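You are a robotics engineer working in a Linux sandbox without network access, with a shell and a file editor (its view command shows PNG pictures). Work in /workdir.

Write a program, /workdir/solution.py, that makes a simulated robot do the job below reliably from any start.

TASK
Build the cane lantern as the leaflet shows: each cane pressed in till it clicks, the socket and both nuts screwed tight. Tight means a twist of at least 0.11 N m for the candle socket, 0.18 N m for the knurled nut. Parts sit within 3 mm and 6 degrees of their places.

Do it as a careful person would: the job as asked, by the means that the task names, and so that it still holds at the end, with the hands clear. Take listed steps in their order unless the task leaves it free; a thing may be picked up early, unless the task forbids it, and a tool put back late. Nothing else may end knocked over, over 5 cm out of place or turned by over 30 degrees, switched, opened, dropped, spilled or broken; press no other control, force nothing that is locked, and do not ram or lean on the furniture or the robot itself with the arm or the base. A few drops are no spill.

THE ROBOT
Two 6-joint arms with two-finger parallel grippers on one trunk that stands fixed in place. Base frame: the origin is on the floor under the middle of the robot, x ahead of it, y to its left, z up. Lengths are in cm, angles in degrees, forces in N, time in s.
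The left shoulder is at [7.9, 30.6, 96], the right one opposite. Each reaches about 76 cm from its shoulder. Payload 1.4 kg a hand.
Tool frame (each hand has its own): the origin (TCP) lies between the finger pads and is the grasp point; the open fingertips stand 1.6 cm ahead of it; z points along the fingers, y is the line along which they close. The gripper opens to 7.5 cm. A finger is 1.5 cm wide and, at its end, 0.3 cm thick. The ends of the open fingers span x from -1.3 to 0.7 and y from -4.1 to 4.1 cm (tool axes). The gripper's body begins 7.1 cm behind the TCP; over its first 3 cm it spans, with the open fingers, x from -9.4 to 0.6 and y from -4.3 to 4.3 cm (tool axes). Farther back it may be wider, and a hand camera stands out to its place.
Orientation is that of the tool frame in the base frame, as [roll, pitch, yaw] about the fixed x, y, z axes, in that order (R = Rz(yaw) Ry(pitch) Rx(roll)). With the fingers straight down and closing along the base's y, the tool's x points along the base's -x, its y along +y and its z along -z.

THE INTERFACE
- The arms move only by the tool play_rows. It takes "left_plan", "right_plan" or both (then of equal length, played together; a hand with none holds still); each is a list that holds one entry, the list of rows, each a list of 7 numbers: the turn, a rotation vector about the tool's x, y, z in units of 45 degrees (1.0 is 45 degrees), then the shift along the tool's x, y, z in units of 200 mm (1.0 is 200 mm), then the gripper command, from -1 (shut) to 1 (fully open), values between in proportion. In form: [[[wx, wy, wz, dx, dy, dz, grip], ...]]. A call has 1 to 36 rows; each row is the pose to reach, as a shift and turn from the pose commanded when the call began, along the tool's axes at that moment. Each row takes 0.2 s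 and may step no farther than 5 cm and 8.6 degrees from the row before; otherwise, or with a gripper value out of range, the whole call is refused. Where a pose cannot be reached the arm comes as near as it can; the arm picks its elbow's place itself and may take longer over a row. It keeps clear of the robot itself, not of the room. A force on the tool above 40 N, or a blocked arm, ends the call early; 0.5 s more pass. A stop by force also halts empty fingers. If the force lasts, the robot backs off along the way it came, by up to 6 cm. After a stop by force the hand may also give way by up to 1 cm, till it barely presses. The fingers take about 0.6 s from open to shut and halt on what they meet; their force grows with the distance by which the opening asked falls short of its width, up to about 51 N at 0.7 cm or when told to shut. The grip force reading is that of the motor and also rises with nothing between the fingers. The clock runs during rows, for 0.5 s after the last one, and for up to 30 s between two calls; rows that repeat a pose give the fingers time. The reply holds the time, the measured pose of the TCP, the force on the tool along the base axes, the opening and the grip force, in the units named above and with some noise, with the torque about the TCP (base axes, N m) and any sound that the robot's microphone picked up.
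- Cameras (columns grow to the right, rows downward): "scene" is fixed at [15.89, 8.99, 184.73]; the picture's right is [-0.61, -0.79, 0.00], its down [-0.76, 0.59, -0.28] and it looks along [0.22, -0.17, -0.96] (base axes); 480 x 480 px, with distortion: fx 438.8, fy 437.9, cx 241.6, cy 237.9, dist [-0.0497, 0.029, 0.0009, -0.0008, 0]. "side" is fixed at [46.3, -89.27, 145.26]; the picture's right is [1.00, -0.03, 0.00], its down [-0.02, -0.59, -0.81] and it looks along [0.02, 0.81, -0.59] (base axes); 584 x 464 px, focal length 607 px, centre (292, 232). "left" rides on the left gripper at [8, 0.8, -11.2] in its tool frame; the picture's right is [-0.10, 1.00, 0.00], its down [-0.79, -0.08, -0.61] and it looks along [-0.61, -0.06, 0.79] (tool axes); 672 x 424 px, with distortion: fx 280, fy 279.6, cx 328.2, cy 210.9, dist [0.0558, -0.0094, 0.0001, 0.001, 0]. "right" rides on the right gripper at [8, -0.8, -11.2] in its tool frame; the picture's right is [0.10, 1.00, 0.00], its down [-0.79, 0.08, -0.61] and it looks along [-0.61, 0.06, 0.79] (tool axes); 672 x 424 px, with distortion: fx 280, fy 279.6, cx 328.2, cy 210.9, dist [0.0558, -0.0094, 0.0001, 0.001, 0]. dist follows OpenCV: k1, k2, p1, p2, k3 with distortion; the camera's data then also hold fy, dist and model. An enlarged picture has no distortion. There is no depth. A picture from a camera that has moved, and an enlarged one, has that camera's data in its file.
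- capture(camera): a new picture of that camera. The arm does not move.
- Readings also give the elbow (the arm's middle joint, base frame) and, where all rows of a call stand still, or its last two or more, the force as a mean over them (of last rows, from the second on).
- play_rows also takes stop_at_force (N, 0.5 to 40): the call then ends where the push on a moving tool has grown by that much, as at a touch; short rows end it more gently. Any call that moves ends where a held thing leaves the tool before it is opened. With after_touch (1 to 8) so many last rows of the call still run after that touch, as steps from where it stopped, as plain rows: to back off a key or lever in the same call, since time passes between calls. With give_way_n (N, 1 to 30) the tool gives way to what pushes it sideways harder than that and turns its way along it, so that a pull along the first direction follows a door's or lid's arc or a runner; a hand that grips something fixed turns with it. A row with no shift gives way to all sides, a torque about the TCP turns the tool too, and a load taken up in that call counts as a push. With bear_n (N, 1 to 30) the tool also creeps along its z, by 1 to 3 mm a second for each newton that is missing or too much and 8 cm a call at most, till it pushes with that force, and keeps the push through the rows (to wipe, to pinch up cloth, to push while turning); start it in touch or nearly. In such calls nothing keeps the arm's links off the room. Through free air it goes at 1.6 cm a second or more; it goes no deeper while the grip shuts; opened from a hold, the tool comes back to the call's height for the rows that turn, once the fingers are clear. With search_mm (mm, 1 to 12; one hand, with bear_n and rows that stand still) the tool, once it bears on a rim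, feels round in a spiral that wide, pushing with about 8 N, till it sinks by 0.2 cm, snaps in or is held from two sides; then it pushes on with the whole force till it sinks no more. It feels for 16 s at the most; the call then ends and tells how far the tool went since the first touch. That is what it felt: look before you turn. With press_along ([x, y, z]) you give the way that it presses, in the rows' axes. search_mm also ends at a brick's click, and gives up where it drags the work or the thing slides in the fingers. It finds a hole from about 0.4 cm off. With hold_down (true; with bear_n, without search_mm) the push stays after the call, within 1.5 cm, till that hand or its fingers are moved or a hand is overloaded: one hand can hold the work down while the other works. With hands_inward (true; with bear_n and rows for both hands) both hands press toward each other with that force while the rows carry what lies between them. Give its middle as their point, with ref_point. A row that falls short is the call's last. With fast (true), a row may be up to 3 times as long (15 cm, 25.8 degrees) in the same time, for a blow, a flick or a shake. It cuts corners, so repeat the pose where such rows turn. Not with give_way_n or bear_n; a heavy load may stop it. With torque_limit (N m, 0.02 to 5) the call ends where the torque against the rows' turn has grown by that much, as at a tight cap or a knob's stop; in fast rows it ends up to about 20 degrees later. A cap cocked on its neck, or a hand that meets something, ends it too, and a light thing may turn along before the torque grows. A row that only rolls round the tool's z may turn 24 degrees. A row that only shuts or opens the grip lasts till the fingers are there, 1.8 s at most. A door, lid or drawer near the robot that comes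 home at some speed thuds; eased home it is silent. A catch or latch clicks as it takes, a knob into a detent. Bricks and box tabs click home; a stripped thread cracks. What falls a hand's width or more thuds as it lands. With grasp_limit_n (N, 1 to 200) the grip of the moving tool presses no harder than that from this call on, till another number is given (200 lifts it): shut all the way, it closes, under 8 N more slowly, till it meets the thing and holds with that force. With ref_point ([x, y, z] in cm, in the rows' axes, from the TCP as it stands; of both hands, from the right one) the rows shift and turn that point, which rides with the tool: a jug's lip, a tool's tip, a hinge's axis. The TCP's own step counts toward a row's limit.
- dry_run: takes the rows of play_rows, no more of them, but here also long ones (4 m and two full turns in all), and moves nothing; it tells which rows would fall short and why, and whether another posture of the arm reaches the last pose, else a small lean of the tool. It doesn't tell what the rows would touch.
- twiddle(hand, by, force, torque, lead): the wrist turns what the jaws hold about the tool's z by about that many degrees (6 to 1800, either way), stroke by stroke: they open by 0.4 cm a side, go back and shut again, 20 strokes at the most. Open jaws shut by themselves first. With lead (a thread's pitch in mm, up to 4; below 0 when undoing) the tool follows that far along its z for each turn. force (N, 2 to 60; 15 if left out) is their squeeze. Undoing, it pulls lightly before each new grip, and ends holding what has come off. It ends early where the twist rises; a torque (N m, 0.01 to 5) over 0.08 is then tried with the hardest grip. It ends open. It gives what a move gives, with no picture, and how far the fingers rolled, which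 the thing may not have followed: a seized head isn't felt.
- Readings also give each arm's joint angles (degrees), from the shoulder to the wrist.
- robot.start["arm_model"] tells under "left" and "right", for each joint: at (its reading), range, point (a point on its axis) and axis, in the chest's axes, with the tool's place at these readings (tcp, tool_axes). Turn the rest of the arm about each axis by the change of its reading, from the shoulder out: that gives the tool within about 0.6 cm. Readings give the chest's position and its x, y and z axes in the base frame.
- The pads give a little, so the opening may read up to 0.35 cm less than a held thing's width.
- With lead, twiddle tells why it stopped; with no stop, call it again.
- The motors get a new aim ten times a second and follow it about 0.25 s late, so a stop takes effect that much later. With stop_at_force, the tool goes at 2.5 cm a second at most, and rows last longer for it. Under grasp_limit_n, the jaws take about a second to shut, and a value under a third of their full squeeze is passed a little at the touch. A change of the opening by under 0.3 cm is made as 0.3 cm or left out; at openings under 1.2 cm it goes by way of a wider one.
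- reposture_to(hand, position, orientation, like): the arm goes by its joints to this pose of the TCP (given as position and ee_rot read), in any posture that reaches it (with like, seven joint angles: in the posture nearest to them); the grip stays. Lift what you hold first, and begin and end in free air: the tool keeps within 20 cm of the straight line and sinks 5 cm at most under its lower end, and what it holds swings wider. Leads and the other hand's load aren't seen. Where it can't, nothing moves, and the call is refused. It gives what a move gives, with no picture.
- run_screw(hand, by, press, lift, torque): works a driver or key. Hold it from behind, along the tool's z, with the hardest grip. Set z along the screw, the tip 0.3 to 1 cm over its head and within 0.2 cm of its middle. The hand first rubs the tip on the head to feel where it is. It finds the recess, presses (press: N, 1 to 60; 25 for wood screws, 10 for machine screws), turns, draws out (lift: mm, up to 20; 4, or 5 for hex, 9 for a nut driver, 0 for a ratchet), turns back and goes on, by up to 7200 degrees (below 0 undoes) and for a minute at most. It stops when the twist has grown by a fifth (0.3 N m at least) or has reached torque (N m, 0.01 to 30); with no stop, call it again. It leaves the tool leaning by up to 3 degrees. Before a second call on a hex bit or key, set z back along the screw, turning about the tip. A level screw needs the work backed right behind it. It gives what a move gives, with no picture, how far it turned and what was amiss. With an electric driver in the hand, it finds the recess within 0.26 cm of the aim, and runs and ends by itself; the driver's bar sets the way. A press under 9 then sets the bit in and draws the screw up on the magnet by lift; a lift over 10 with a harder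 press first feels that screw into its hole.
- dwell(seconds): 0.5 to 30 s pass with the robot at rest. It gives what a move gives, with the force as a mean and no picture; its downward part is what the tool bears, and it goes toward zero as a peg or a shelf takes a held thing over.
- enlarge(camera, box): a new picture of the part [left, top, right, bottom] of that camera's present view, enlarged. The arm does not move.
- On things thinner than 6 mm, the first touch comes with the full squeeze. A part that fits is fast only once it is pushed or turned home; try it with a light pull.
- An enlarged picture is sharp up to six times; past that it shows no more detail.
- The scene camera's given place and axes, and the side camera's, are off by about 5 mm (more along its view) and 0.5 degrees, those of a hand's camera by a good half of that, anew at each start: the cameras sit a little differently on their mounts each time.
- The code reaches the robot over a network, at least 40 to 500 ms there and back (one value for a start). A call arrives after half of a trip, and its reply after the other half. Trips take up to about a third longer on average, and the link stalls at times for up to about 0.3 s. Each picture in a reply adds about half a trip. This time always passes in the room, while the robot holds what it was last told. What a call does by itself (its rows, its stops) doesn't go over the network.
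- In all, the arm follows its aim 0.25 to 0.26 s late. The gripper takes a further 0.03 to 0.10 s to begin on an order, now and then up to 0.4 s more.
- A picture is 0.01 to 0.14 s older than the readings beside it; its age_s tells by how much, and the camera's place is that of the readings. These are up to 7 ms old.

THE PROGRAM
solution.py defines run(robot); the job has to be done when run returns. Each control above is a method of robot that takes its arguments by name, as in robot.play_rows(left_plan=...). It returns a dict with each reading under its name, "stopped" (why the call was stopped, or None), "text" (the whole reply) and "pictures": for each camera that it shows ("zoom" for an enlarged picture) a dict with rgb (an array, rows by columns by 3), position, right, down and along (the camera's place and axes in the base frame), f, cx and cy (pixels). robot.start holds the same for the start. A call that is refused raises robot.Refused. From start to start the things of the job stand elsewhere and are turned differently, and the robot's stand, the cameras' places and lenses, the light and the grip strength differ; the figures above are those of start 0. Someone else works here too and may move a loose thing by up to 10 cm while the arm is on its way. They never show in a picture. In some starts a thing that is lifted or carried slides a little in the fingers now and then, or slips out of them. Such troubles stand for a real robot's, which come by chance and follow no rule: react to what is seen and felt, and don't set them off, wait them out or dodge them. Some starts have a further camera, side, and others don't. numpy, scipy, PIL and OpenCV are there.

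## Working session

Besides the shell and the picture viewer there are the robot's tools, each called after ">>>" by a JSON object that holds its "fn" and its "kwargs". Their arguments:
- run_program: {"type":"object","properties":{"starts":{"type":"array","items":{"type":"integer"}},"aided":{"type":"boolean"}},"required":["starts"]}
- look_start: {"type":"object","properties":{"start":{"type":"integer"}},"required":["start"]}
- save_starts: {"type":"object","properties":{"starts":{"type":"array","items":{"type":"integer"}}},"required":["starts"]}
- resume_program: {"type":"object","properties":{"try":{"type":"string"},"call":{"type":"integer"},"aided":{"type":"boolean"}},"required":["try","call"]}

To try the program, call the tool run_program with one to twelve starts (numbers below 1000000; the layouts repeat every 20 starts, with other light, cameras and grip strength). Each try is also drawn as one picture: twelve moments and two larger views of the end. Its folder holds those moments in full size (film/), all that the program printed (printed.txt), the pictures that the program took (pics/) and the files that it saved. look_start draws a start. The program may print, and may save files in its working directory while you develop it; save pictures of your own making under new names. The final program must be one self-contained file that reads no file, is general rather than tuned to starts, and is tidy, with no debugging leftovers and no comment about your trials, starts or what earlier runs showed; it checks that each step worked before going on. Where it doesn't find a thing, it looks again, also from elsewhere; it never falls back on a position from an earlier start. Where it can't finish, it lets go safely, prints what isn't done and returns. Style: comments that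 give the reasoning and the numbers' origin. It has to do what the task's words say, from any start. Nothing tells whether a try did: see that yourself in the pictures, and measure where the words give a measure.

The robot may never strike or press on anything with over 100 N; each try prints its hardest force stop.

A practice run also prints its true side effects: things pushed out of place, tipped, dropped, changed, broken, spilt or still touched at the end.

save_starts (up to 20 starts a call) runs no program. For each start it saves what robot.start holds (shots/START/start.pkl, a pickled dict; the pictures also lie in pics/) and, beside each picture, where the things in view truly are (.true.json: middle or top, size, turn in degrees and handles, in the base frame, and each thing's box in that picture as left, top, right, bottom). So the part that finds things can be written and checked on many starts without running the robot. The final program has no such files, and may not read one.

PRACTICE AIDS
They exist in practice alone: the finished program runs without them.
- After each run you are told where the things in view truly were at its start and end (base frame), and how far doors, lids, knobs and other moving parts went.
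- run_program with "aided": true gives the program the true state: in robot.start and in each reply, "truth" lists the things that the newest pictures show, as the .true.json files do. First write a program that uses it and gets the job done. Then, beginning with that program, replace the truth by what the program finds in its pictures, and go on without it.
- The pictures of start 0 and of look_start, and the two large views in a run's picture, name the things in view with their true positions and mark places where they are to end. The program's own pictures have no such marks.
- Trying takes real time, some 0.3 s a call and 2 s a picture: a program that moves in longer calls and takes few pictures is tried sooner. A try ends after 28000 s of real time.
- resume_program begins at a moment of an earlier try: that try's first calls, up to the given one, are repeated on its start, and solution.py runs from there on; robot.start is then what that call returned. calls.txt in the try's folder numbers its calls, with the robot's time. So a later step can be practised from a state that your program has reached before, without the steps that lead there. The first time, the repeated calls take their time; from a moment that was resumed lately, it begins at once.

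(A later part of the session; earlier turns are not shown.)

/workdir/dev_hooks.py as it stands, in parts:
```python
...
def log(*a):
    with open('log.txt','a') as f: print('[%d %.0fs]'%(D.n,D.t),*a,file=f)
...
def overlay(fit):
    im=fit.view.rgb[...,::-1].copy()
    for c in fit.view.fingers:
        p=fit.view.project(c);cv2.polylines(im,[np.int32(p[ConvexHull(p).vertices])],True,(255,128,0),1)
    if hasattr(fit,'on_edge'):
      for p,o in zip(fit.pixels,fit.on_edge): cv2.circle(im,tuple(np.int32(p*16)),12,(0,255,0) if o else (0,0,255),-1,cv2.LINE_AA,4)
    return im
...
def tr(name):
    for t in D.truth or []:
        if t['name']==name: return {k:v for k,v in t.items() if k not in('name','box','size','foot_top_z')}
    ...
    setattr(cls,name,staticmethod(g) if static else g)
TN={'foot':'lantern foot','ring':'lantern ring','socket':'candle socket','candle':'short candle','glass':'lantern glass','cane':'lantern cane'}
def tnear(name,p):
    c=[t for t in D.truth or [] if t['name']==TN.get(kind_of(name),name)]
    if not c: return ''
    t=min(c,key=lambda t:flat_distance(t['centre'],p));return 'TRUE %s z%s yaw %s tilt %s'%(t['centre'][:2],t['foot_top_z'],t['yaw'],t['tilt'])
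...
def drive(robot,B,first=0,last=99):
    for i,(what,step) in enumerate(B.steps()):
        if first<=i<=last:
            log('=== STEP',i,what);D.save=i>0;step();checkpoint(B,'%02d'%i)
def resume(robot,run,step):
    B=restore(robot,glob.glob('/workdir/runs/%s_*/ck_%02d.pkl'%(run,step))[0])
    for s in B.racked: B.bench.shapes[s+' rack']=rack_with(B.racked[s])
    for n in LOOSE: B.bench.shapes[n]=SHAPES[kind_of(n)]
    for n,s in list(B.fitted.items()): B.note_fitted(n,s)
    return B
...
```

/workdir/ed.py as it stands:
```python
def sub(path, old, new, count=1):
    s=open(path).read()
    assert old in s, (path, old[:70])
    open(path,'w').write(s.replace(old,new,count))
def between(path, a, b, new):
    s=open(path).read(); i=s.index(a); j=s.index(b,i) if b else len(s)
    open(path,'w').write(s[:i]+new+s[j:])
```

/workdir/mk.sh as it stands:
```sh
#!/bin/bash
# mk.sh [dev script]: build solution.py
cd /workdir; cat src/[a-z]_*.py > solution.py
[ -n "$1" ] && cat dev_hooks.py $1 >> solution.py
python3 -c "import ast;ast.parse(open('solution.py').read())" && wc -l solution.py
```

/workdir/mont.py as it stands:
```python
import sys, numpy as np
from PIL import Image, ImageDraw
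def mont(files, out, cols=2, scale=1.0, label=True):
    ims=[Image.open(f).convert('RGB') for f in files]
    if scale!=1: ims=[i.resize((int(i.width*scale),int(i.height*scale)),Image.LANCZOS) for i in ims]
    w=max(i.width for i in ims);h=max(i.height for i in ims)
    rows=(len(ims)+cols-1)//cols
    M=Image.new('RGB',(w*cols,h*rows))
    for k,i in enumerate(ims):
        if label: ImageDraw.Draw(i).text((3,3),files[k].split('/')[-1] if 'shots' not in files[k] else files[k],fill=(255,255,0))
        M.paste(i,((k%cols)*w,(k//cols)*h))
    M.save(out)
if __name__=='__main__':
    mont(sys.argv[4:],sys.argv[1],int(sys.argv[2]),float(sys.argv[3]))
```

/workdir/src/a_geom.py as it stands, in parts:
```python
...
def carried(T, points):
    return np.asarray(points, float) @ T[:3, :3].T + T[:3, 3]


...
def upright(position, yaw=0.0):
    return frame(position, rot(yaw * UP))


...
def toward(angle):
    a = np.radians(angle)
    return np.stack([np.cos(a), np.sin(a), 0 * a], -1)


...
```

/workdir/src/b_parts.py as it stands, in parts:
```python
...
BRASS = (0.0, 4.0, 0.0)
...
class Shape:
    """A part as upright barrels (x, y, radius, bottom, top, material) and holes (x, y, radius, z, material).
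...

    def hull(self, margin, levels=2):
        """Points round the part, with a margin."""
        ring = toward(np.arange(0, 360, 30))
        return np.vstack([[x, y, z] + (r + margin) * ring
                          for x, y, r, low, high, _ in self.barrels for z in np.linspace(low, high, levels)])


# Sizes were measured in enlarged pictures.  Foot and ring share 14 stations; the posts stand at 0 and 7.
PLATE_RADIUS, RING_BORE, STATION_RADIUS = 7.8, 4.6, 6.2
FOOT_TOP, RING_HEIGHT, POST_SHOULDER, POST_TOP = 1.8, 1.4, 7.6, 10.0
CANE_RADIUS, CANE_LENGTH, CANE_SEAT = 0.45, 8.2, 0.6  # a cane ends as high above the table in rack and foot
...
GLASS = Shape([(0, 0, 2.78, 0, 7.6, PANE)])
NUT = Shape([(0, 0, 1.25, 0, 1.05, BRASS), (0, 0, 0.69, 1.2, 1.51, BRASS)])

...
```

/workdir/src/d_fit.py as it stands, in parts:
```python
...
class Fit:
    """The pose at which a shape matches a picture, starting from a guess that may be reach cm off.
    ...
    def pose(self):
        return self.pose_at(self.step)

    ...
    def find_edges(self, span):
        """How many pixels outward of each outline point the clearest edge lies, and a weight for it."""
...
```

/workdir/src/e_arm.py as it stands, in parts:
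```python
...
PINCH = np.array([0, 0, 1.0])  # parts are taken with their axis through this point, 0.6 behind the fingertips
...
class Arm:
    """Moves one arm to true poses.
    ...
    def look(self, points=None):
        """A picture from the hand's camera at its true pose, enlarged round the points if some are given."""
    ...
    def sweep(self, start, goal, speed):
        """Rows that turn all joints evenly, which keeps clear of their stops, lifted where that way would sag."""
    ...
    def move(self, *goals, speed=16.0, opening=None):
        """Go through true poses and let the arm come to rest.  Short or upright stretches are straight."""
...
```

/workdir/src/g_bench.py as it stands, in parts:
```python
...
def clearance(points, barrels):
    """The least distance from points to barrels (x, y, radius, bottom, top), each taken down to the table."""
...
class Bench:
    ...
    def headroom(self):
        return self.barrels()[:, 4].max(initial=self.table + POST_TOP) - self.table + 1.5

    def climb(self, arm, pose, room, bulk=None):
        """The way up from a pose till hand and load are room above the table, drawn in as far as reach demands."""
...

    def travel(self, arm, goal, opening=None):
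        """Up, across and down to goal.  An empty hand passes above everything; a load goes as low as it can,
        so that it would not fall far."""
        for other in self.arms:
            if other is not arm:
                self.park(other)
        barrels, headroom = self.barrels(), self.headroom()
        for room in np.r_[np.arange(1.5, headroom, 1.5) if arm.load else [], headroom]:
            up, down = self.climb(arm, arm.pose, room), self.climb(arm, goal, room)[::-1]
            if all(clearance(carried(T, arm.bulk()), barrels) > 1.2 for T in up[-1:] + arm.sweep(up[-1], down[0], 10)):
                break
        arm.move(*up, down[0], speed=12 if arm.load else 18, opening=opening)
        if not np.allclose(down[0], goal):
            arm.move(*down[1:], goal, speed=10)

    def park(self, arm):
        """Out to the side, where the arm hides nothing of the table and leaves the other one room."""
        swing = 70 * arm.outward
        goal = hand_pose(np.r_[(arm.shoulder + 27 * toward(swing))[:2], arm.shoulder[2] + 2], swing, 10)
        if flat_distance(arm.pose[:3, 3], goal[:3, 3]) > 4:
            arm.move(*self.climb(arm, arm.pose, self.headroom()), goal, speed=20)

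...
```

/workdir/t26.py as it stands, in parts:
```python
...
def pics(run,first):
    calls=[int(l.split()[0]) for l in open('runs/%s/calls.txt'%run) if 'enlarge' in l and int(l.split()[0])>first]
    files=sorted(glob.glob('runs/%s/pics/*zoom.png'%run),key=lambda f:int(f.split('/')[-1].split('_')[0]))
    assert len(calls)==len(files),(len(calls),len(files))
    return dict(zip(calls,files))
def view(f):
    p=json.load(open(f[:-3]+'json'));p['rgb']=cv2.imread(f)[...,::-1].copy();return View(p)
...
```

```bash
cd /workdir && python3 - <<'EOF'
from ed import *
between('src/b_parts.py','    def hull(self','\n\n# Sizes were','''    def hull(self, margin, levels=2):
        """Points round the part, with a margin, less than a cane's width apart."""
        return np.vstack([[x, y, z] + (r + margin) * toward(np.linspace(0, 360, max(12, int(8 * r)), endpoint=False))
                          for x, y, r, low, high, _ in self.barrels for z in np.linspace(low, high, levels)])
''')
between('src/g_bench.py','    def travel(self','    def park(self','''    def travel(self, arm, goal, opening=None):
        """Up, across on the level and down to goal.  An empty hand passes above everything; a load goes as low
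        as it can, so that it would not fall far."""
        for other in self.arms:
            if other is not arm:
                self.park(other)
        barrels, headroom, bulk = self.barrels(), self.headroom(), arm.bulk()
        least = max(carried(T, bulk)[:, 2].min() for T in (arm.pose, goal)) - self.table
        for room in np.r_[np.arange(least, headroom, 1.5) if arm.load else [], headroom]:
            up, down = self.climb(arm, arm.pose, room), self.climb(arm, goal, room)[::-1]
            if all(clearance(carried(T, bulk), barrels) > 1.8 for T in up[-1:] + arm.sweep(up[-1], down[0], 8)):
                break
        arm.move(*up, up[-1], down[0], speed=12 if arm.load else 18, opening=opening)  # a pause keeps the corner sharp
        if not np.allclose(down[0], goal):
            arm.move(*down[1:], goal, speed=10)

''')
sub('src/g_bench.py',"- self.table + 1.5\n","- self.table + 2\n")
EOF
cat > x12.py <<'EOF'
@dev_run
def run(robot):
    B=resume(robot,'027',18)
    drive(robot,B,19)
EOF
./mk.sh x12.py
```

```text
1771 solution.py
```

>>> {"fn": "resume_program", "kwargs": {"try": "027_start0", "call": 747, "aided": true}}

```text
start 0: the program ran to its end; ended at 1597 s after 211 calls; force stops 0; side effects: lantern nut0 is still touched; picture: runs/028_start0/film.png
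truly, at the start (base frame, cm): lantern foot middle [51.2, -14.7, 79.0], turned 93.0 degrees; short candle middle [34.9, -6.6, 75.9], turned 107.0 degrees; lantern glass middle [35.3, -20.3, 77.8], turned 59.0 degrees; lantern ring middle [50.6, 6.3, 74.7], turned -74.0 degrees; candle socket middle [61.5, -27.8, 75.5], turned -55.0 degrees; lantern cane middle [39.5, 23.0, 78.7], turned -90.0 degrees; lantern cane middle [43.3, 23.0, 78.7], turned -90.0 degrees; lantern cane middle [47.1, 23.0, 78.7], turned -90.0 degrees; lantern cane middle [50.9, 23.0, 78.7], turned -90.0 degrees; lantern cane middle [54.7, 23.0, 78.7], turned -90.0 degrees; lantern cane middle [58.5, 23.0, 78.7], turned -90.0 degrees; lantern cane middle [39.5, -39.0, 78.7], turned -90.0 degrees; lantern cane middle [43.3, -39.0, 78.7], turned -90.0 degrees; lantern cane middle [47.1, -39.0, 78.7], turned -90.0 degrees; lantern cane middle [50.9, -39.0, 78.7], turned -90.0 degrees; lantern cane middle [54.7, -39.0, 78.7], turned -90.0 degrees
truly, at the end (base frame, cm): lantern foot middle [39.0, 5.3, 79.0], turned 107.0 degrees; short candle middle [39.0, 5.3, 79.2], turned 116.0 degrees; lantern glass middle [39.0, 5.2, 79.6], turned 105.0 degrees; lantern ring middle [39.0, 5.3, 82.3], turned -98.0 degrees; candle socket middle [39.0, 5.3, 77.3], turned 42.0 degrees; lantern cane middle [43.2, 0.7, 78.7], turned -40.0 degrees; lantern cane middle [44.8, 3.0, 78.7], turned -18.0 degrees; lantern cane middle [45.2, 5.8, 78.7], turned 30.0 degrees; lantern cane middle [44.3, 8.4, 78.7], turned -119.0 degrees; lantern cane middle [42.5, 10.4, 78.7], turned -75.0 degrees; lantern cane middle [39.9, 11.4, 78.7], turned -95.0 degrees; lantern cane middle [34.8, 9.8, 78.7], turned -43.0 degrees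; lantern cane middle [33.2, 7.6, 78.7], turned -21.0 degrees; lantern cane middle [32.8, 4.8, 78.7], turned -5.0 degrees; lantern cane middle [38.1, -0.8, 78.7], turned 66.0 degrees; lantern cane middle [33.6, 2.2, 78.7], turned -53.0 degrees
```

```bash
cd /workdir; awk '/STEP 19/,0' runs/028_start0/log.txt | grep -v "fit f0" | cut -c1-175 | sed -n '1,62p'; tail -8 runs/028_start0/log.txt | cut -c1-160
```

```text
[747 0s] === STEP 19 the ring
[749 1303s]   spot ring [59.36  9.46 73.9 ] yaw 2.7 tilt 0.3 TRUE [58.2, 9.7] z[74.0, 75.4] yaw -74.0 tilt 0
[749 1303s] approach> left ring [60.12 15.62 76.  ] heading -10 lean 20
[752 1310s]   spot ring [59.57  9.04 73.67] yaw 2.5 tilt 0.4 TRUE [58.2, 9.7] z[74.0, 75.4] yaw -74.0 tilt 0
[754 1313s]   steer z 76.84 miss [ 0.03  0.01  0.05 -0.01 -0.29  0.11]
[755 1314s]   steer z 75.84 miss [ 0.12 -0.05  0.32 -0.03 -0.39  0.11]
[756 1316s]   steer z 75.24 miss [ 0.02 -0.03  0.13 -0.07 -0.08 -0.03]
[757 1317s]   steer z 74.84 miss [-0.06  0.02 -0.1   0.09  0.3  -0.1 ]
[758 1318s]   grip (0, 200) width 3.21
[759 1320s] lower_into> left ring [43.33 10.24 83.6 ] heading -34 lean 20
[761 1325s]   spot foot [39.63  5.1  73.74] yaw 106.9 tilt 0.1 TRUE [39.0, 5.1] z[74.0, 84.0] yaw 108.0 tilt 0
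[763 1329s]   look_in_hand ring sup 0.92 [42.53 -3.78 86.13] yaw -21.6 tilt 0.2 pinch [0.3  0.04 1.75] mid -0.00 TRUE [41.6, -3.4] z[86.0, 87.5] yaw -98.0 tilt 0
[766 1334s]   spot foot [40.14  4.97 73.96] yaw 107.3 tilt 0.1 TRUE [39.0, 5.1] z[74.0, 84.0] yaw 108.0 tilt 0
[767 1335s]   steer z 85.06 miss [-0.3   0.03 -0.3   0.3   0.22 -0.04]
[768 1336s]   steer z 84.76 miss [-0.15 -0.    0.02  0.17  0.19  0.02]
[769 1336s]   spot foot [40.12  4.94 73.97] yaw 107.2 tilt 0.1 TRUE [39.0, 5.1] z[74.0, 84.0] yaw 108.0 tilt 0
[770 1338s]   steer z 84.32 miss [ 0.23 -0.09  0.28 -0.06 -0.35  0.12]
[771 1339s]   steer z 84.32 miss [ 0.11 -0.07  0.09 -0.01 -0.26  0.12]
[772 1340s]   steer z 84.32 miss [ 0.02 -0.01 -0.04 -0.03 -0.13  0.08]
[773 1341s]   steer z 83.98 miss [-0.06  0.03 -0.02 -0.03 -0.13  0.08]
[774 1342s]   steer z 83.64 miss [ 0.07  0.05  0.12 -0.14 -0.3   0.18]
[775 1343s]   steer z 83.30 miss [ 0.03  0.03  0.12 -0.09 -0.21  0.08]
[776 1344s]   steer z 82.96 miss [ 0.07  0.01  0.09 -0.09 -0.21  0.08]
[777 1345s]   steer z 82.62 miss [ 0.06 -0.02  0.13 -0.03 -0.13  0.08]
[778 1346s]   steer z 82.28 miss [-0.02 -0.07  0.18 -0.19 -0.03  0.01]
[779 1348s]   steer z 81.94 miss [ 0.   -0.03  0.09 -0.19 -0.02  0.11]
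[780 1349s]   steer z 81.60 miss [ 0.   -0.06  0.23 -0.24 -0.11  0.01]
[781 1350s]   steer z 81.27 miss [ 0.02 -0.06  0.42 -0.24 -0.11  0.11]
[782 1351s]   press 3 z 81.58 miss [ 0.    0.    0.06  0.06 -0.19 -0.08] F [0.6, -1.2, 2.3]
[782 1351s]   lower_into height 0.08
[783 1353s]   steer z 81.64 miss [-0.03 -0.01  0.06 -0.29  0.16  0.05]
[784 1354s]   grip (4.6,) width 4.62
[785 1356s] CHECKPOINT 19 call 785
[785 1356s] === STEP 20 nut 1
[787 1360s]   spot nut 1 [70.67 17.6  74.37] yaw -0.0 tilt 0.1 
[789 1364s]   spot nut 1 [70.65 17.58 74.37] yaw -0.0 tilt 0.0 
[789 1364s] approach> left nut 1 [69.95 17.58 75.85] heading -0 lean 45
[792 1373s]   spot nut 1 [70.76 17.38 73.83] yaw -0.0 tilt 0.0 
[794 1376s]   steer z 76.60 miss [-0.02 -0.09  0.19 -0.06 -0.21  0.02]
[795 1377s]   steer z 75.60 miss [ 0.   -0.14  0.16 -0.05 -0.31 -0.08]
[796 1378s]   steer z 75.00 miss [-0.04 -0.03 -0.05  0.08  0.2   0.06]
[797 1379s]   steer z 74.60 miss [0.   0.01 0.12 0.08 0.01 0.16]
[798 1381s]   grip (0, 30) width 2.46
[802 1389s]   look_in_hand nut 1 sup 0.69 [50.22 32.39 75.73] yaw 0.2 tilt 3.7 pinch [ 0.63 -0.04  1.56] mid -0.00 
[803 1391s]   steer z 74.99 miss [-0.    0.06 -0.01  0.08  0.06 -0.12]
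[804 1392s]   steer z 74.57 miss [-0.05  0.06 -0.1   0.07  0.16 -0.12]
[805 1393s]   steer z 74.26 miss [-0.09 -0.01 -0.03  0.07  0.16 -0.13]
[806 1394s]   steer z 73.94 miss [-0.04  0.04  0.05  0.07  0.06 -0.02]
[807 1395s]   steer z 73.62 miss [ 0.14  0.08  0.33  0.09 -0.44 -0.03]
[808 1396s]   steer z 73.85 miss [ 0.05 -0.05  0.09  0.01 -0.2  -0.1 ]
[809 1398s]   grip (4.0,) width 3.96
[812 1405s]   spot nut 1 [50.81 32.8  74.31] yaw -0.2 tilt 0.0 
[812 1405s] approach> left nut 1 [50.81 32.8  75.89] heading 7 lean 0
[815 1414s]   spot nut 1 [50.71 32.39 74.27] yaw -0.2 tilt 0.0 
[817 1417s]   steer z 76.85 miss [ 0.01  0.02  0.24  0.01 -0.36 -0.07]
[818 1418s]   steer z 75.85 miss [ 0.02  0.01  0.09 -0.02 -0.15 -0.07]
[819 1420s]   steer z 75.25 miss [ 0.08  0.06  0.05  0.01 -0.35 -0.07]
[820 1421s]   steer z 74.85 miss [-0.02 -0.02 -0.14 -0.08  0.25 -0.17]
[821 1422s]   grip (0, 30) width 2.46
[822 1424s] lower_into> left nut 1 [38.28 10.86 84.89] heading 17 lean 0
[824 1429s]   spot foot [39.97  4.86 74.02] yaw 107.0 tilt 0.2 TRUE [39.0, 5.1] z[74.0, 84.0] yaw 108.0 tilt 0
[827 1434s]   look_in_hand nut 1 sup 1.00 [40.95 13.72 86.53] yaw 10.0 tilt 0.3 pinch [-0.1   0.02  1.09] mid 0.01 
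  File "solution.py", line 1572, in fit
    goal = hands.lower_into(arm, 'foot', plan.put, seat, fitting, self.hover_over(name, seat))
  File "solution.py", line 1739, in g
    r=f(*a,**k)
  File "solution.py", line 1381, in lower_into
    raise Setback('the %s would not go in' % arm.name)
<run_path>.Setback: the nut 1 would not go in
```

View /workdir/runs/028_start0/film.png

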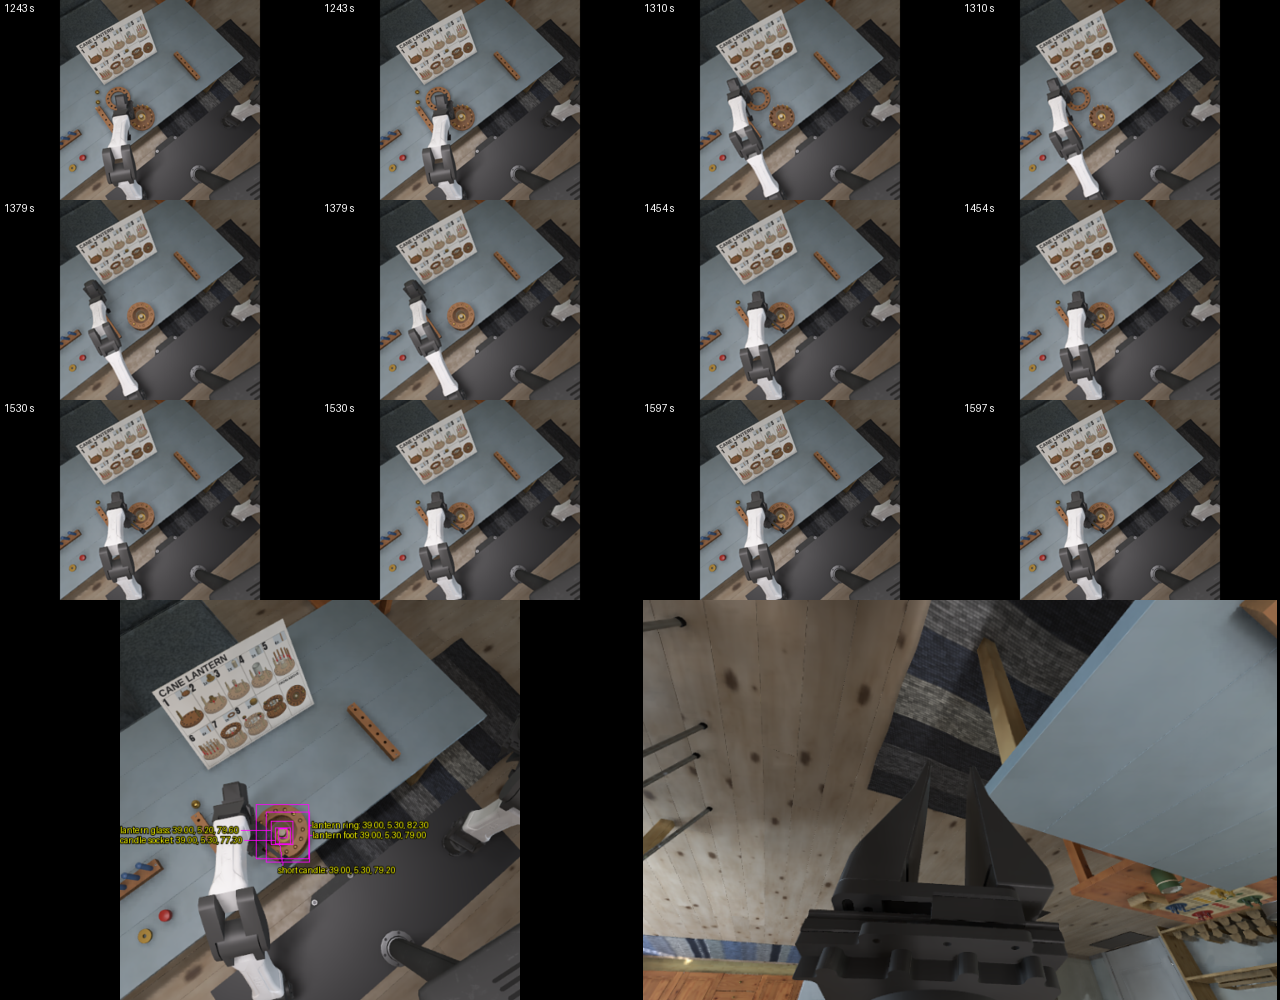

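```bash
cd /workdir && awk '/lower_into> left nut/,0' runs/028_start0/log.txt | grep -E "press|look_in_hand|spot" | cut -c1-150 | awk '/press/{l=$0;next}{if(l)print l;l=""; if(/look_in_hand/)print}END{print l}' | head -20; awk '/lower_into> left nut/,0' runs/028_start0/log.txt | grep -E "fit f0" | sed -n 1,7p | cut -c1-120; R=runs/028_start0; python3 mont.py tmp/m.jpg 3 0.62 $R/f0792_* $(ls $R/f0802_* | head -1) $(ls $R/f0827_*|head -1) $R/f0824_* $(ls $R/f083[0-4]_*)
```

```text
[827 1434s]   look_in_hand nut 1 sup 1.00 [40.95 13.72 86.53] yaw 10.0 tilt 0.3 pinch [-0.1   0.02  1.09] mid 0.01 
[841 1450s]   press 5 z 84.33 miss [ 0.13 -0.    0.08 -0.05 -0.46  0.07] F [2.6, -1.4, 7.8]
[845 1456s]   look_in_hand nut 1 sup 1.00 [40.98 13.48 86.31] yaw 9.9 tilt 0.4 pinch [-0.11  0.02  1.1 ] mid 0.02 
[860 1474s]   press 5 z 84.08 miss [0.03 0.13 0.09 0.09 0.07 0.24] F [1.9, -1.6, 6.4]
[864 1479s]   look_in_hand nut 1 sup 1.00 [41.06 13.79 86.38] yaw 9.9 tilt 0.7 pinch [-0.11  0.02  1.1 ] mid 0.02 
[879 1497s]   press 5 z 84.07 miss [-0.14  0.06  0.07  0.22  0.35 -0.1 ] F [0.7, -0.6, 5.2]
[883 1503s]   look_in_hand nut 1 sup 1.00 [41.   13.78 86.3 ] yaw 9.7 tilt 0.5 pinch [-0.11  0.02  1.1 ] mid 0.02 
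[894 1517s]   press 5 z 84.10 miss [ 0.06  0.03  0.09  0.12 -0.04 -0.1 ] F [-1.3, 1.0, 5.2]
[906 1532s]   press 5 z 84.31 miss [ 0.05 -0.05  0.09  0.03 -0.19 -0.29] F [-0.4, -0.2, 5.9]
[921 1550s]   press 5 z 84.32 miss [0.03 0.08 0.09 0.36 0.19 0.19] F [-1.3, 2.4, 7.2]
[925 1556s]   look_in_hand nut 1 sup 1.00 [41.25 14.02 86.45] yaw 9.7 tilt 0.5 pinch [-0.12  0.02  1.11] mid 0.02 
[937 1571s]   press 5 z 84.31 miss [-0.05 -0.02  0.08 -0.11  0.17 -0.11] F [-0.3, -0.2, 6.4]
[941 1576s]   look_in_hand nut 1 sup 1.00 [41.21 13.89 86.46] yaw 9.8 tilt 0.7 pinch [-0.12  0.02  1.12] mid 0.02 
[956 1594s]   press 5 z 84.07 miss [ 0.19  0.02  0.11  0.15 -0.59  0.  ] F [-1.7, 1.9, 4.8]
[824 1429s]    fit f0824_15.jpg r7.8 sup 0.97 n 370 step [-0.03  0.16  0.03 -0.14  0.07 -0.19]
[827 1434s]    fit f0827_16.jpg r1.2 sup 1.00 n 19 step [-0.03  0.03  0.06  0.    0.02 -0.  ]
[827 1434s]    fit f0827_17.jpg r1.2 sup 1.00 n 22 step [-0.06  0.03  0.1   0.   -1.29 -0.  ]
[830 1438s]    fit f0830_18.jpg r7.8 sup 0.97 n 369 step [-0.05  0.01  0.01 -0.13  0.05 -0.05]
[833 1440s]    fit f0833_19.jpg r7.8 sup 0.98 n 350 step [-0.04  0.02  0.02 -0.14  0.06 -0.01]
[845 1456s]    fit f0845_20.jpg r1.2 sup 1.00 n 20 step [-0.01  0.    0.01  0.   -0.18  0.  ]
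[845 1456s]    fit f0845_21.jpg r1.2 sup 1.00 n 22 step [-0.03 -0.    0.04  0.   -1.27  0.  ]
```

View /workdir/tmp/m.jpg

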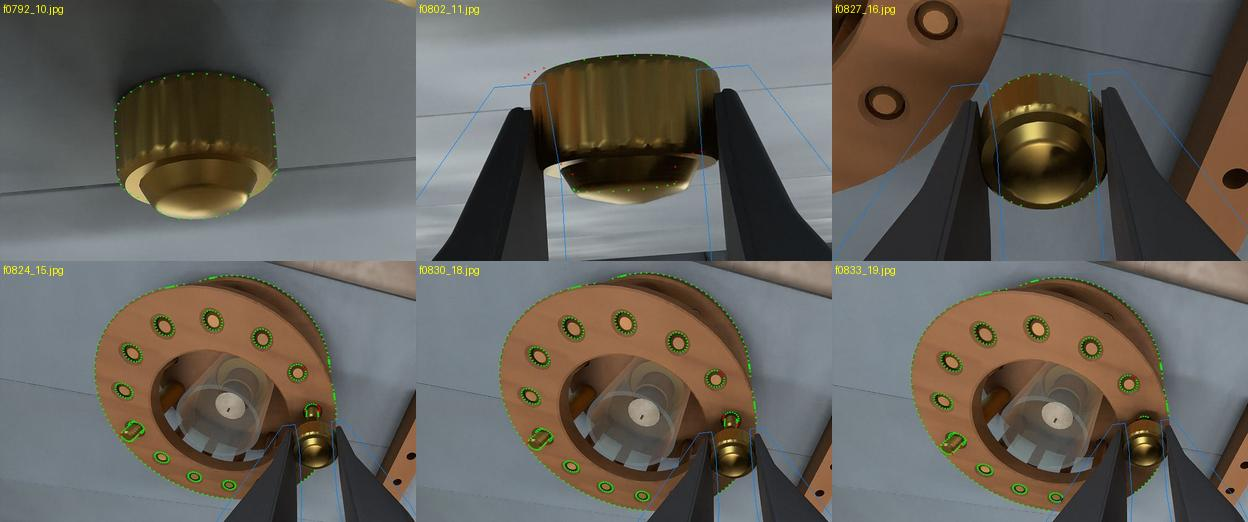

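```bash
cd /workdir && grep -h -o '"name": "knurled nut"[^}]*' -r shots/*/pics/*.true.json | head -2 | cut -c1-300; cat > t29.py <<'EOF'
from t26 import *
P=pics('028_start0',747);V=[]
for c,g in ((787,[70.1,17.9,74]),(789,[70.1,17.9,74]),(792,[70.1,17.9,74]),(812,[50,32.6,74]),(815,[50,32.6,74]),(827,[39.9,13.8,86.2]),(802,[49.5,32.4,75.6])):
    v=view(P[c]);f=max((Fit(v,NUT,upright(g),[2,2,.5,3,3,1],r) for r in (1.5,3)),key=lambda f:f.support);f=Fit(v,NUT,f.pose,[2,2,2,3,3,1],.4);V.append([v,f.pose]);print(c,'%.2f'%f.support,f.pose[:3,3],end='; ')
def shape(x): return Shape([(0,0,1.29,x[0],x[1],BRASS),(0,0,x[2],x[1],x[3],BRASS)])
def score(x,show=False):
    tot=0;sup=[]
    for n,e in enumerate(V[:5]):
        f=Fit(e[0],shape(x),e[1],[2,2,2,2,2,1],.3);o,w=f.find_edges(.25);tot+=np.sum(w*np.minimum((o/f.scale)**2,.02))/w.sum();sup.append(f.support)
        if show: cv2.imwrite('tmp/r%d.jpg'%n,overlay(f));e[1]=f.pose
    if show: print(np.array(sup))
    return np.sqrt(tot/5)
x=np.array([.05,1.15,.8,1.6])
for _ in range(2):
    score(x,True)
    for k,r in ((1,np.arange(1.0,1.35,.05)),(2,np.arange(.6,1.0,.05)),(3,np.arange(1.45,1.85,.05))):
        s=[score(np.where(np.arange(4)==k,a,x)) for a in r];x[k]=r[np.argmin(s)];print(x,np.array(s)*100)
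score(x,True)
EOF
python3 t29.py; python3 mont.py tmp/m.jpg 3 0.6 tmp/r[024].jpg
```

```text
787 0.98 [69.38 18.69 73.76]; 789 0.98 [69.33 18.68 73.79]; 792 1.00 [70.39 17.73 73.8 ]; 812 0.91 [48.27 32.13 74.21]; 815 0.91 [49.66 32.32 74.55]; 827 0.89 [40.41 14.34 86.42]; 802 0.61 [50.56 32.35 74.8 ]; [0.98 0.98 1.   0.94 0.9 ]
[0.05 1.15 0.8  1.6 ] [3.6  3.19 2.94 2.7  2.74 2.87 3.25 3.4 ]
[0.05 1.15 0.7  1.6 ] [2.69 2.66 2.64 2.65 2.7  2.85 3.25 3.79]
[0.05 1.15 0.7  1.6 ] [2.65 2.78 2.69 2.64 2.7  2.96 3.46 3.74 4.07]
[0.98 0.96 1.   0.94 0.9 ]
[0.05 1.15 0.7  1.6 ] [3.27 2.94 2.77 2.64 2.77 2.95 3.22 3.48]
[0.05 1.15 0.7  1.6 ] [2.68 2.66 2.64 2.64 2.7  2.84 3.22 3.8 ]
[0.05 1.15 0.7  1.6 ] [2.64 2.78 2.69 2.64 2.7  2.96 3.46 3.75 4.08]
[0.98 0.96 1.   0.94 0.9 ]
```

View /workdir/tmp/m.jpg

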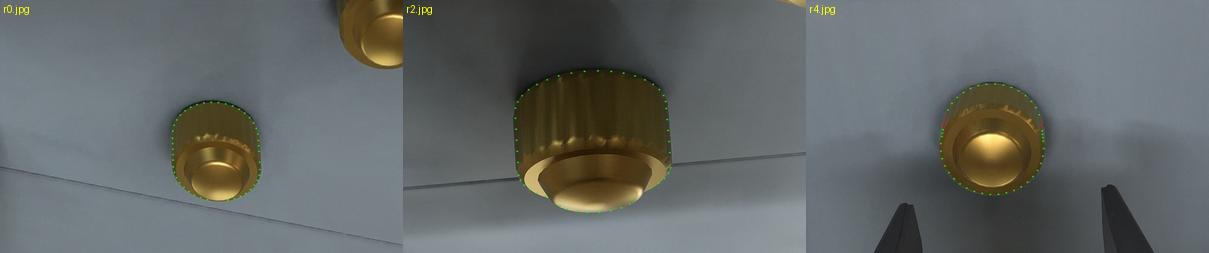

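```bash
cd /workdir && python3 - <<'EOF'
from ed import *
sub('src/b_parts.py',"NUT = Shape([(0, 0, 1.25, 0, 1.05, BRASS), (0, 0, 0.69, 1.2, 1.51, BRASS)])","NUT = Shape([(0, 0, 1.29, 0.15, 1.25, BRASS), (0, 0, 0.7, 1.25, 1.7, BRASS)])")
sub('dev_hooks.py',"'cane':'lantern cane'}","'cane':'lantern cane','nut':'knurled nut'}")
open('dev_hooks.py','a').write('''
def peek(arm,name):
    p=carried(arm.pose,PINCH);arm.look(p+np.array([[.3,.3,.3],[-.3,-.3,-.3],[.3,-.3,0],[-.3,.3,0]])*2)
    f=tr('lantern foot') or {};post=''
    if f: post=np.array(f['centre'][:2])+6.2*toward(np.array([0,180])+f['yaw'])[:,:2]
    log('   PEEK',tnear(name,p),'posts',str(post).replace('\\n',''),'est',(arm.pose@arm.held)[:3,3] if arm.held is not None else '')
''')
EOF
cat > x12.py <<'EOF'
_p=Arm.press
def _pp(s,goal,F):
    _p(s,goal,F)
    if F==5 and 'nut' in s.name: peek(s,s.name)
Arm.press=_pp
@dev_run
def run(robot):
    B=resume(robot,'027',18)
    drive(robot,B,19)
EOF
./mk.sh x12.py
```

```text
1782 solution.py
```

>>> {"fn": "resume_program", "kwargs": {"try": "027_start0", "call": 747, "aided": true}}

```text
start 0: the program ran to its end; ended at 1800 s after 283 calls; force stops 0; side effects: none; picture: runs/029_start0/film.png
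truly, at the start (base frame, cm): lantern foot middle [51.2, -14.7, 79.0], turned 93.0 degrees; short candle middle [34.9, -6.6, 75.9], turned 107.0 degrees; lantern glass middle [35.3, -20.3, 77.8], turned 59.0 degrees; lantern ring middle [50.6, 6.3, 74.7], turned -74.0 degrees; candle socket middle [61.5, -27.8, 75.5], turned -55.0 degrees; lantern cane middle [39.5, 23.0, 78.7], turned -90.0 degrees; lantern cane middle [43.3, 23.0, 78.7], turned -90.0 degrees; lantern cane middle [47.1, 23.0, 78.7], turned -90.0 degrees; lantern cane middle [50.9, 23.0, 78.7], turned -90.0 degrees; lantern cane middle [54.7, 23.0, 78.7], turned -90.0 degrees; lantern cane middle [58.5, 23.0, 78.7], turned -90.0 degrees; lantern cane middle [39.5, -39.0, 78.7], turned -90.0 degrees; lantern cane middle [43.3, -39.0, 78.7], turned -90.0 degrees; lantern cane middle [47.1, -39.0, 78.7], turned -90.0 degrees; lantern cane middle [50.9, -39.0, 78.7], turned -90.0 degrees; lantern cane middle [54.7, -39.0, 78.7], turned -90.0 degrees
truly, at the end (base frame, cm): lantern foot middle [37.2, 4.2, 79.0], turned 87.0 degrees; short candle middle [37.2, 4.2, 79.2], turned 96.0 degrees; lantern glass middle [37.2, 4.3, 79.6], turned 85.0 degrees; lantern ring middle [37.2, 4.2, 82.3], turned -120.0 degrees; candle socket middle [37.2, 4.2, 77.3], turned 21.0 degrees; lantern cane middle [39.5, -1.5, 78.7], turned -60.0 degrees; lantern cane middle [41.8, 0.1, 78.7], turned -39.0 degrees; lantern cane middle [43.2, 2.5, 78.7], turned 9.0 degrees; lantern cane middle [43.3, 5.3, 78.7], turned -139.0 degrees; lantern cane middle [42.3, 7.8, 78.7], turned -96.0 degrees; lantern cane middle [40.2, 9.7, 78.7], turned -115.0 degrees; lantern cane middle [34.9, 10.0, 78.7], turned -64.0 degrees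; lantern cane middle [32.6, 8.4, 78.7], turned -41.0 degrees; lantern cane middle [31.3, 6.0, 78.7], turned -26.0 degrees; lantern cane middle [34.2, -1.2, 78.7], turned 46.0 degrees; lantern cane middle [31.1, 3.2, 78.7], turned -74.0 degrees
```

```bash
cd /workdir; awk '/STEP 20/,0' runs/029_start0/log.txt | grep -E "STEP|PEEK|look_in_hand|lower_into|Setback|Lost|CHECK" | cut -c1-190 | head -40
```

```text
[784 1354s] === STEP 20 nut 1
[801 1391s]   look_in_hand nut 1 sup 0.85 [50.49 32.37 76.58] yaw 0.1 tilt 3.6 pinch [0.5  0.   1.74] mid -0.00 
[822 1427s] lower_into> left nut 1 [38.28 10.87 84.89] heading 17 lean 0
[827 1437s]   look_in_hand nut 1 sup 1.00 [41.3  13.86 86.04] yaw 17.2 tilt 0.2 pinch [-0.01 -0.01  2.03] mid -0.00 
[838 1450s]   lower_into height 0.58
[847 1466s] CHECKPOINT 20 call 847
[847 1466s] === STEP 21 tightening nut 1
    log('=== STEP',i,what);D.save=i>0;step();checkpoint(B,'%02d'%i)
    raise Lost('the %s is not where it was' % name)
<run_path>.Lost: the foot is not where it was
```

```bash
cd /workdir; awk '/STEP 20/,/STEP 21/' runs/029_start0/log.txt | grep -v "fit f0" | sed -n '20,60p' | cut -c1-150;  echo ....; awk '/STEP 21/,0' runs/029_start0/log.txt | grep -E "turn|spot|grip \(0|stopped|heard" | cut -c1-135 | awk 'NR<14{print} {a[NR]=$0} END{print "...",NR; for(i=NR-26;i<=NR;i++)print a[i]}'
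```

```text
[812 1408s]   spot nut 1 [50.64 32.45 73.53] yaw -0.3 tilt 0.0 
[812 1408s] approach> left nut 1 [50.64 32.45 75.89] heading -0 lean 0
[815 1417s]   spot nut 1 [50.62 32.36 73.63] yaw -0.3 tilt 0.0 
[817 1420s]   steer z 76.99 miss [ 0.04  0.06  0.22 -0.06 -0.39  0.09]
[818 1421s]   steer z 75.99 miss [-0.09  0.03 -0.04  0.02  0.11  0.09]
[819 1422s]   steer z 75.39 miss [0.02 0.04 0.04 0.02 0.02 0.09]
[820 1424s]   steer z 74.99 miss [0.05 0.03 0.1  0.02 0.02 0.09]
[821 1425s]   grip (0, 30) width 2.46
[822 1427s] lower_into> left nut 1 [38.28 10.87 84.89] heading 17 lean 0
[824 1432s]   spot foot [40.07  4.91 74.01] yaw 106.7 tilt 0.1 TRUE [39.0, 5.1] z[74.0, 84.0] yaw 108.0 tilt 0
[827 1437s]   look_in_hand nut 1 sup 1.00 [41.3  13.86 86.04] yaw 17.2 tilt 0.2 pinch [-0.01 -0.01  2.03] mid -0.00 
[830 1441s]   spot foot [40.01  4.88 74.01] yaw 106.6 tilt 0.1 TRUE [39.0, 5.1] z[74.0, 84.0] yaw 108.0 tilt 0
[831 1442s]   steer z 85.10 miss [ 0.22  0.13  0.16  0.01 -0.34 -0.1 ]
[832 1444s]   steer z 84.80 miss [ 0.01  0.06  0.07  0.06 -0.21 -0.1 ]
[833 1444s]   spot foot [39.99  4.81 74.03] yaw 106.6 tilt 0.2 TRUE [39.0, 5.1] z[74.0, 84.0] yaw 108.0 tilt 0
[834 1445s]   steer z 84.37 miss [-0.02  0.05 -0.05  0.07 -0.18 -0.1 ]
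[835 1446s]   steer z 84.04 miss [-0.01  0.01  0.03  0.13 -0.06 -0.11]
[836 1447s]   steer z 83.71 miss [-0.02 -0.02 -0.1   0.01  0.01 -0.11]
[837 1448s]   steer z 83.38 miss [ 0.02 -0.04  0.23  0.04 -0.09 -0.11]
[838 1450s]   steer z 83.05 miss [ 0.02 -0.04  0.55  0.04 -0.09 -0.11]
[838 1450s]   lower_into height 0.58
[839 1452s]   turn True 0-22 6 lag 0.7 off [ 0.1  -0.04 -0.03] M 0.04
[840 1454s]   turn True 22-45 6 lag 0.3 off [ 0.1  -0.09 -0.02] M 0.05
[841 1456s]   turn True 45-68 6 lag 0.5 off [ 0.09 -0.14 -0.02] M 0.00
[842 1457s]   turn True 68-90 6 lag 0.4 off [ 0.08 -0.13 -0.03] M 0.04
[843 1459s]   turn True 90-112 6 lag 0.3 off [ 0.02 -0.19 -0.04] M 0.01
[844 1461s]   turn True 112-135 6 lag 0.4 off [-0.05 -0.2  -0.06] M 0.00
[845 1462s]   steer z 83.54 miss [ 0.06  0.04  0.04  0.05 -0.14  0.01]
[846 1464s]   grip (4.0,) width 3.96
[847 1466s] CHECKPOINT 20 call 847
[847 1466s] === STEP 21 tightening nut 1
....
[849 1473s]   spot foot [40.12  5.01 73.99] yaw 107.0 tilt 0.1 TRUE [39.0, 5.1] z[74.0, 84.0] yaw 108.0 tilt 0
[855 1482s]   grip (0, 30) width 2.52
[856 1484s]   turn True 0-22 6 lag 0.7 off [ 0.05 -0.17 -0.01] M 0.06
[857 1485s]   turn True 22-45 6 lag 0.7 off [ 0.08 -0.16 -0.03] M 0.06
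[858 1487s]   turn True 45-68 6 lag 0.5 off [ 0.04 -0.31 -0.  ] M 0.02
[859 1489s]   turn True 68-90 6 lag 0.6 off [ 0.03 -0.27 -0.  ] M 0.00
[860 1490s]   turn True 90-112 6 lag 0.5 off [-0.03 -0.32  0.  ] M 0.04
[861 1492s]   turn True 112-135 6 lag 0.6 off [-0.07 -0.3  -0.04] M 0.02
[864 1495s]   spot foot [40.11  4.84 74.14] yaw 106.6 tilt 0.3 TRUE [39.0, 5.2] z[74.0, 84.0] yaw 108.0 tilt 0
[865 1500s]   turn True 134-0  lag -0.4 off [-0.16 -0.04 -0.35] M -0.09
[866 1502s]   grip (0, 30) width 2.49
[867 1504s]   turn True 0-22 6 lag 0.5 off [-0.13 -0.04 -0.06] M 0.05
[868 1506s]   turn True 22-45 6 lag 0.6 off [-0.11 -0.03 -0.04] M 0.01
... 147
[999 1755s]   turn True 0-22 6 lag 0.4 off [-0.13  0.06 -0.06] M 0.09
[1000 1758s]   turn True 22-45 6 lag 1.0 off [-0.11  0.05 -0.04] M 0.08
[1001 1760s]   turn True 45-68 6 lag 1.5 off [-0.08  0.07 -0.01] M 0.17
[1004 1763s]   spot foot [40.14  4.29 74.1 ] yaw 105.7 tilt 0.3 TRUE [39.1, 4.7] z[74.0, 84.0] yaw 107.0 tilt 0
[1005 1766s]   turn True 66-0  lag -0.3 off [-0.01 -0.17 -0.28] M -0.03
[1006 1768s]   grip (0, 200) width 2.43
[1007 1770s]   turn True 0-2 14 lag 0.5 off [-0.08  0.02 -0.07] M 0.05
[1008 1771s]   turn True 2-4 14 lag 0.4 off [-0.12 -0.06 -0.06] M 0.05
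[1009 1772s]   turn True 4-6 14 lag 0.5 off [-0.11 -0.02 -0.07] M 0.02
[1010 1774s]   turn True 6-8 14 lag 0.8 off [-0.11 -0.02 -0.07] M 0.09
[1011 1775s]   turn True 8-10 14 lag 0.8 off [-0.09 -0.   -0.06] M 0.07
[1012 1776s]   turn True 10-12 14 lag 1.0 off [-0.11 -0.02 -0.05] M 0.09
[1013 1777s]   turn True 12-14 14 lag 1.2 off [-0.11 -0.03 -0.06] M 0.12
[1014 1779s]   turn True 14-16 14 lag 1.1 off [-0.1  -0.01 -0.06] M 0.13
[1015 1780s]   turn True 16-18 14 lag 1.3 off [-0.11 -0.02 -0.05] M 0.14
[1016 1781s]   turn True 18-20 14 lag 1.4 off [-0.11 -0.02 -0.05] M 0.16
[1017 1782s]   turn True 20-22 14 lag 1.4 off [-0.1  -0.   -0.05] M 0.14
[1018 1784s]   turn True 22-24 14 lag 1.4 off [-0.11  0.   -0.05] M 0.10
[1019 1785s]   turn True 24-26 14 lag 1.4 off [-0.1  -0.   -0.04] M 0.09
[1020 1786s]   turn True 26-28 14 lag 1.5 off [-0.1   0.01 -0.04] M 0.15
[1021 1788s]   turn True 28-30 14 lag 1.6 off [-0.1  -0.   -0.04] M 0.16
[1024 1791s]   spot foot [40.19  4.23 74.04] yaw 105.0 tilt 0.2 TRUE [39.2, 4.6] z[74.0, 84.0] yaw 106.0 tilt 0
[1025 1793s]   turn True 28-0  lag -0.4 off [-0.18 -0.12 -0.42] M 0.00
[1026 1795s]   grip (0, 30) width 3.21
[1027 1797s]   turn True 0-22 6 lag 2.2 off [-0.03 -0.13 -0.06] M 0.25
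    bench.spot(arm, 'foot', 1.5)
  File "solution.py", line 1050, in spot
```

```bash
cd /workdir && ls -l --time-style=full-iso runs/029_start0/{ck_19.pkl,ck_20.pkl,log.txt,calls.txt} runs/029_start0/f0749* runs/028_start0/{f0749*,log.txt} runs/025_start0/{f0285*,log.txt}| awk '{print $7,$9}'; awk '/STEP 21/,0' runs/029_start0/log.txt | grep -E "steer" | cut -c1-80 | tail -16;  awk '/STEP 21/,0' runs/029_start0/log.txt | grep -E "turn True [0-9]+-[0-9]+ 6" | sed 's/.*lag \([-0-9.]*\).*M \(.*\)/\1:\2/' | tr '\n' ' '; R=runs/029_start0; python3 mont.py tmp/m.jpg 3 0.62 $R/f0864_* $R/f1004_* $R/f1024_*
```

```text
21:09:36.399641525 runs/025_start0/f0285_1.jpg
21:17:38.971565436 runs/025_start0/log.txt
21:46:38.058429478 runs/028_start0/f0749_1.jpg
21:52:56.231654739 runs/028_start0/log.txt
00:00:00.000000000 runs/029_start0/calls.txt
22:05:04.571685459 runs/029_start0/ck_19.pkl
22:07:19.115691134 runs/029_start0/ck_20.pkl
22:04:01.127880739 runs/029_start0/f0749_1.jpg
22:15:44.627712455 runs/029_start0/log.txt
[862 1494s]   steer z 84.04 miss [ 0.01  0.    0.03  0.05 -0.13  0.01]
[873 1514s]   steer z 83.99 miss [ 0.03  0.02  0.03  0.17 -0.08  0.21]
[884 1535s]   steer z 83.86 miss [0.02 0.   0.02 0.34 0.06 0.22]
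[895 1556s]   steer z 83.83 miss [ 0.06  0.01  0.05  0.3  -0.03  0.22]
[906 1577s]   steer z 83.83 miss [ 0.05  0.06  0.03  0.19 -0.1  -0.09]
[917 1598s]   steer z 83.77 miss [ 0.06  0.1   0.03  0.35 -0.17  0.22]
[928 1618s]   steer z 83.88 miss [ 0.01  0.04  0.06  0.13 -0.17  0.01]
[939 1639s]   steer z 83.82 miss [ 0.09  0.14  0.04  0.09 -0.27  0.11]
[950 1658s]   steer z 83.82 miss [ 0.07  0.04  0.02  0.22 -0.21  0.22]
[961 1679s]   steer z 83.72 miss [ 0.06  0.06  0.07  0.35 -0.17  0.02]
[972 1701s]   steer z 83.71 miss [ 0.05  0.03  0.04  0.13 -0.18  0.01]
[983 1724s]   steer z 83.73 miss [ 0.04  0.01  0.03  0.13 -0.17  0.11]
[994 1745s]   steer z 83.71 miss [ 0.05  0.03  0.04  0.14 -0.18  0.01]
[1002 1762s]   steer z 83.71 miss [ 0.02  0.03  0.02  0.   -0.    0.1 ]
[1022 1790s]   steer z 83.66 miss [-0.03 -0.02  0.09 -0.09  0.12  0.2 ]
[1028 1798s]   steer z 83.46 miss [-0.02 -0.02  0.04 -0.1   0.11  0.2 ]
0.7:0.06 0.7:0.06 0.5:0.02 0.6:0.00 0.5:0.04 0.6:0.02 0.5:0.05 0.6:0.01 0.8:0.02 0.8:0.06 0.6:0.07 0.6:0.06 0.6:0.09 0.7:0.09 0.8:0.10 0.5:0.04 0.7:0.07 0.4:0.05 0.6:0.03 0.6:0.06 0.5:0.01 0.6:0.03 0.6:0.02 0.5:-0.02 0.5:0.03 0.7:0.02 0.6:0.05 0.4:0.02 0.9:0.01 0.4:-0.02 0.5:0.03 0.7:0.04 0.8:0.03 0.9:0.06 0.8:0.03 0.6:0.04 0.5:0.03 0.8:0.00 0.9:0.06 0.6:0.01 0.6:0.03 0.5:0.01 0.7:0.06 0.6:0.04 0.6:0.07 0.8:0.03 0.4:0.07 0.6:0.00 0.8:0.04 0.8:0.05 0.9:0.04 0.9:0.04 0.6:0.02 0.5:0.01 0.5:0.09 0.8:0.00 0.8:0.06 0.8:0.05 0.6:0.01 0.9:0.01 0.5:0.05 0.5:0.07 0.7:0.02 1.1:0.10 0.8:0.11 0.5:0.02 0.6:0.05 1.1:0.08 1.5:0.13 1.1:0.09 1.1:0.11 0.8:0.05 0.7:0.01 0.7:0.06 1.4:0.10 0.8:0.10 1.2:0.06 1.6:0.08 0.4:0.09 1.0:0.08 1.5:0.17 2.2:0.25 
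```

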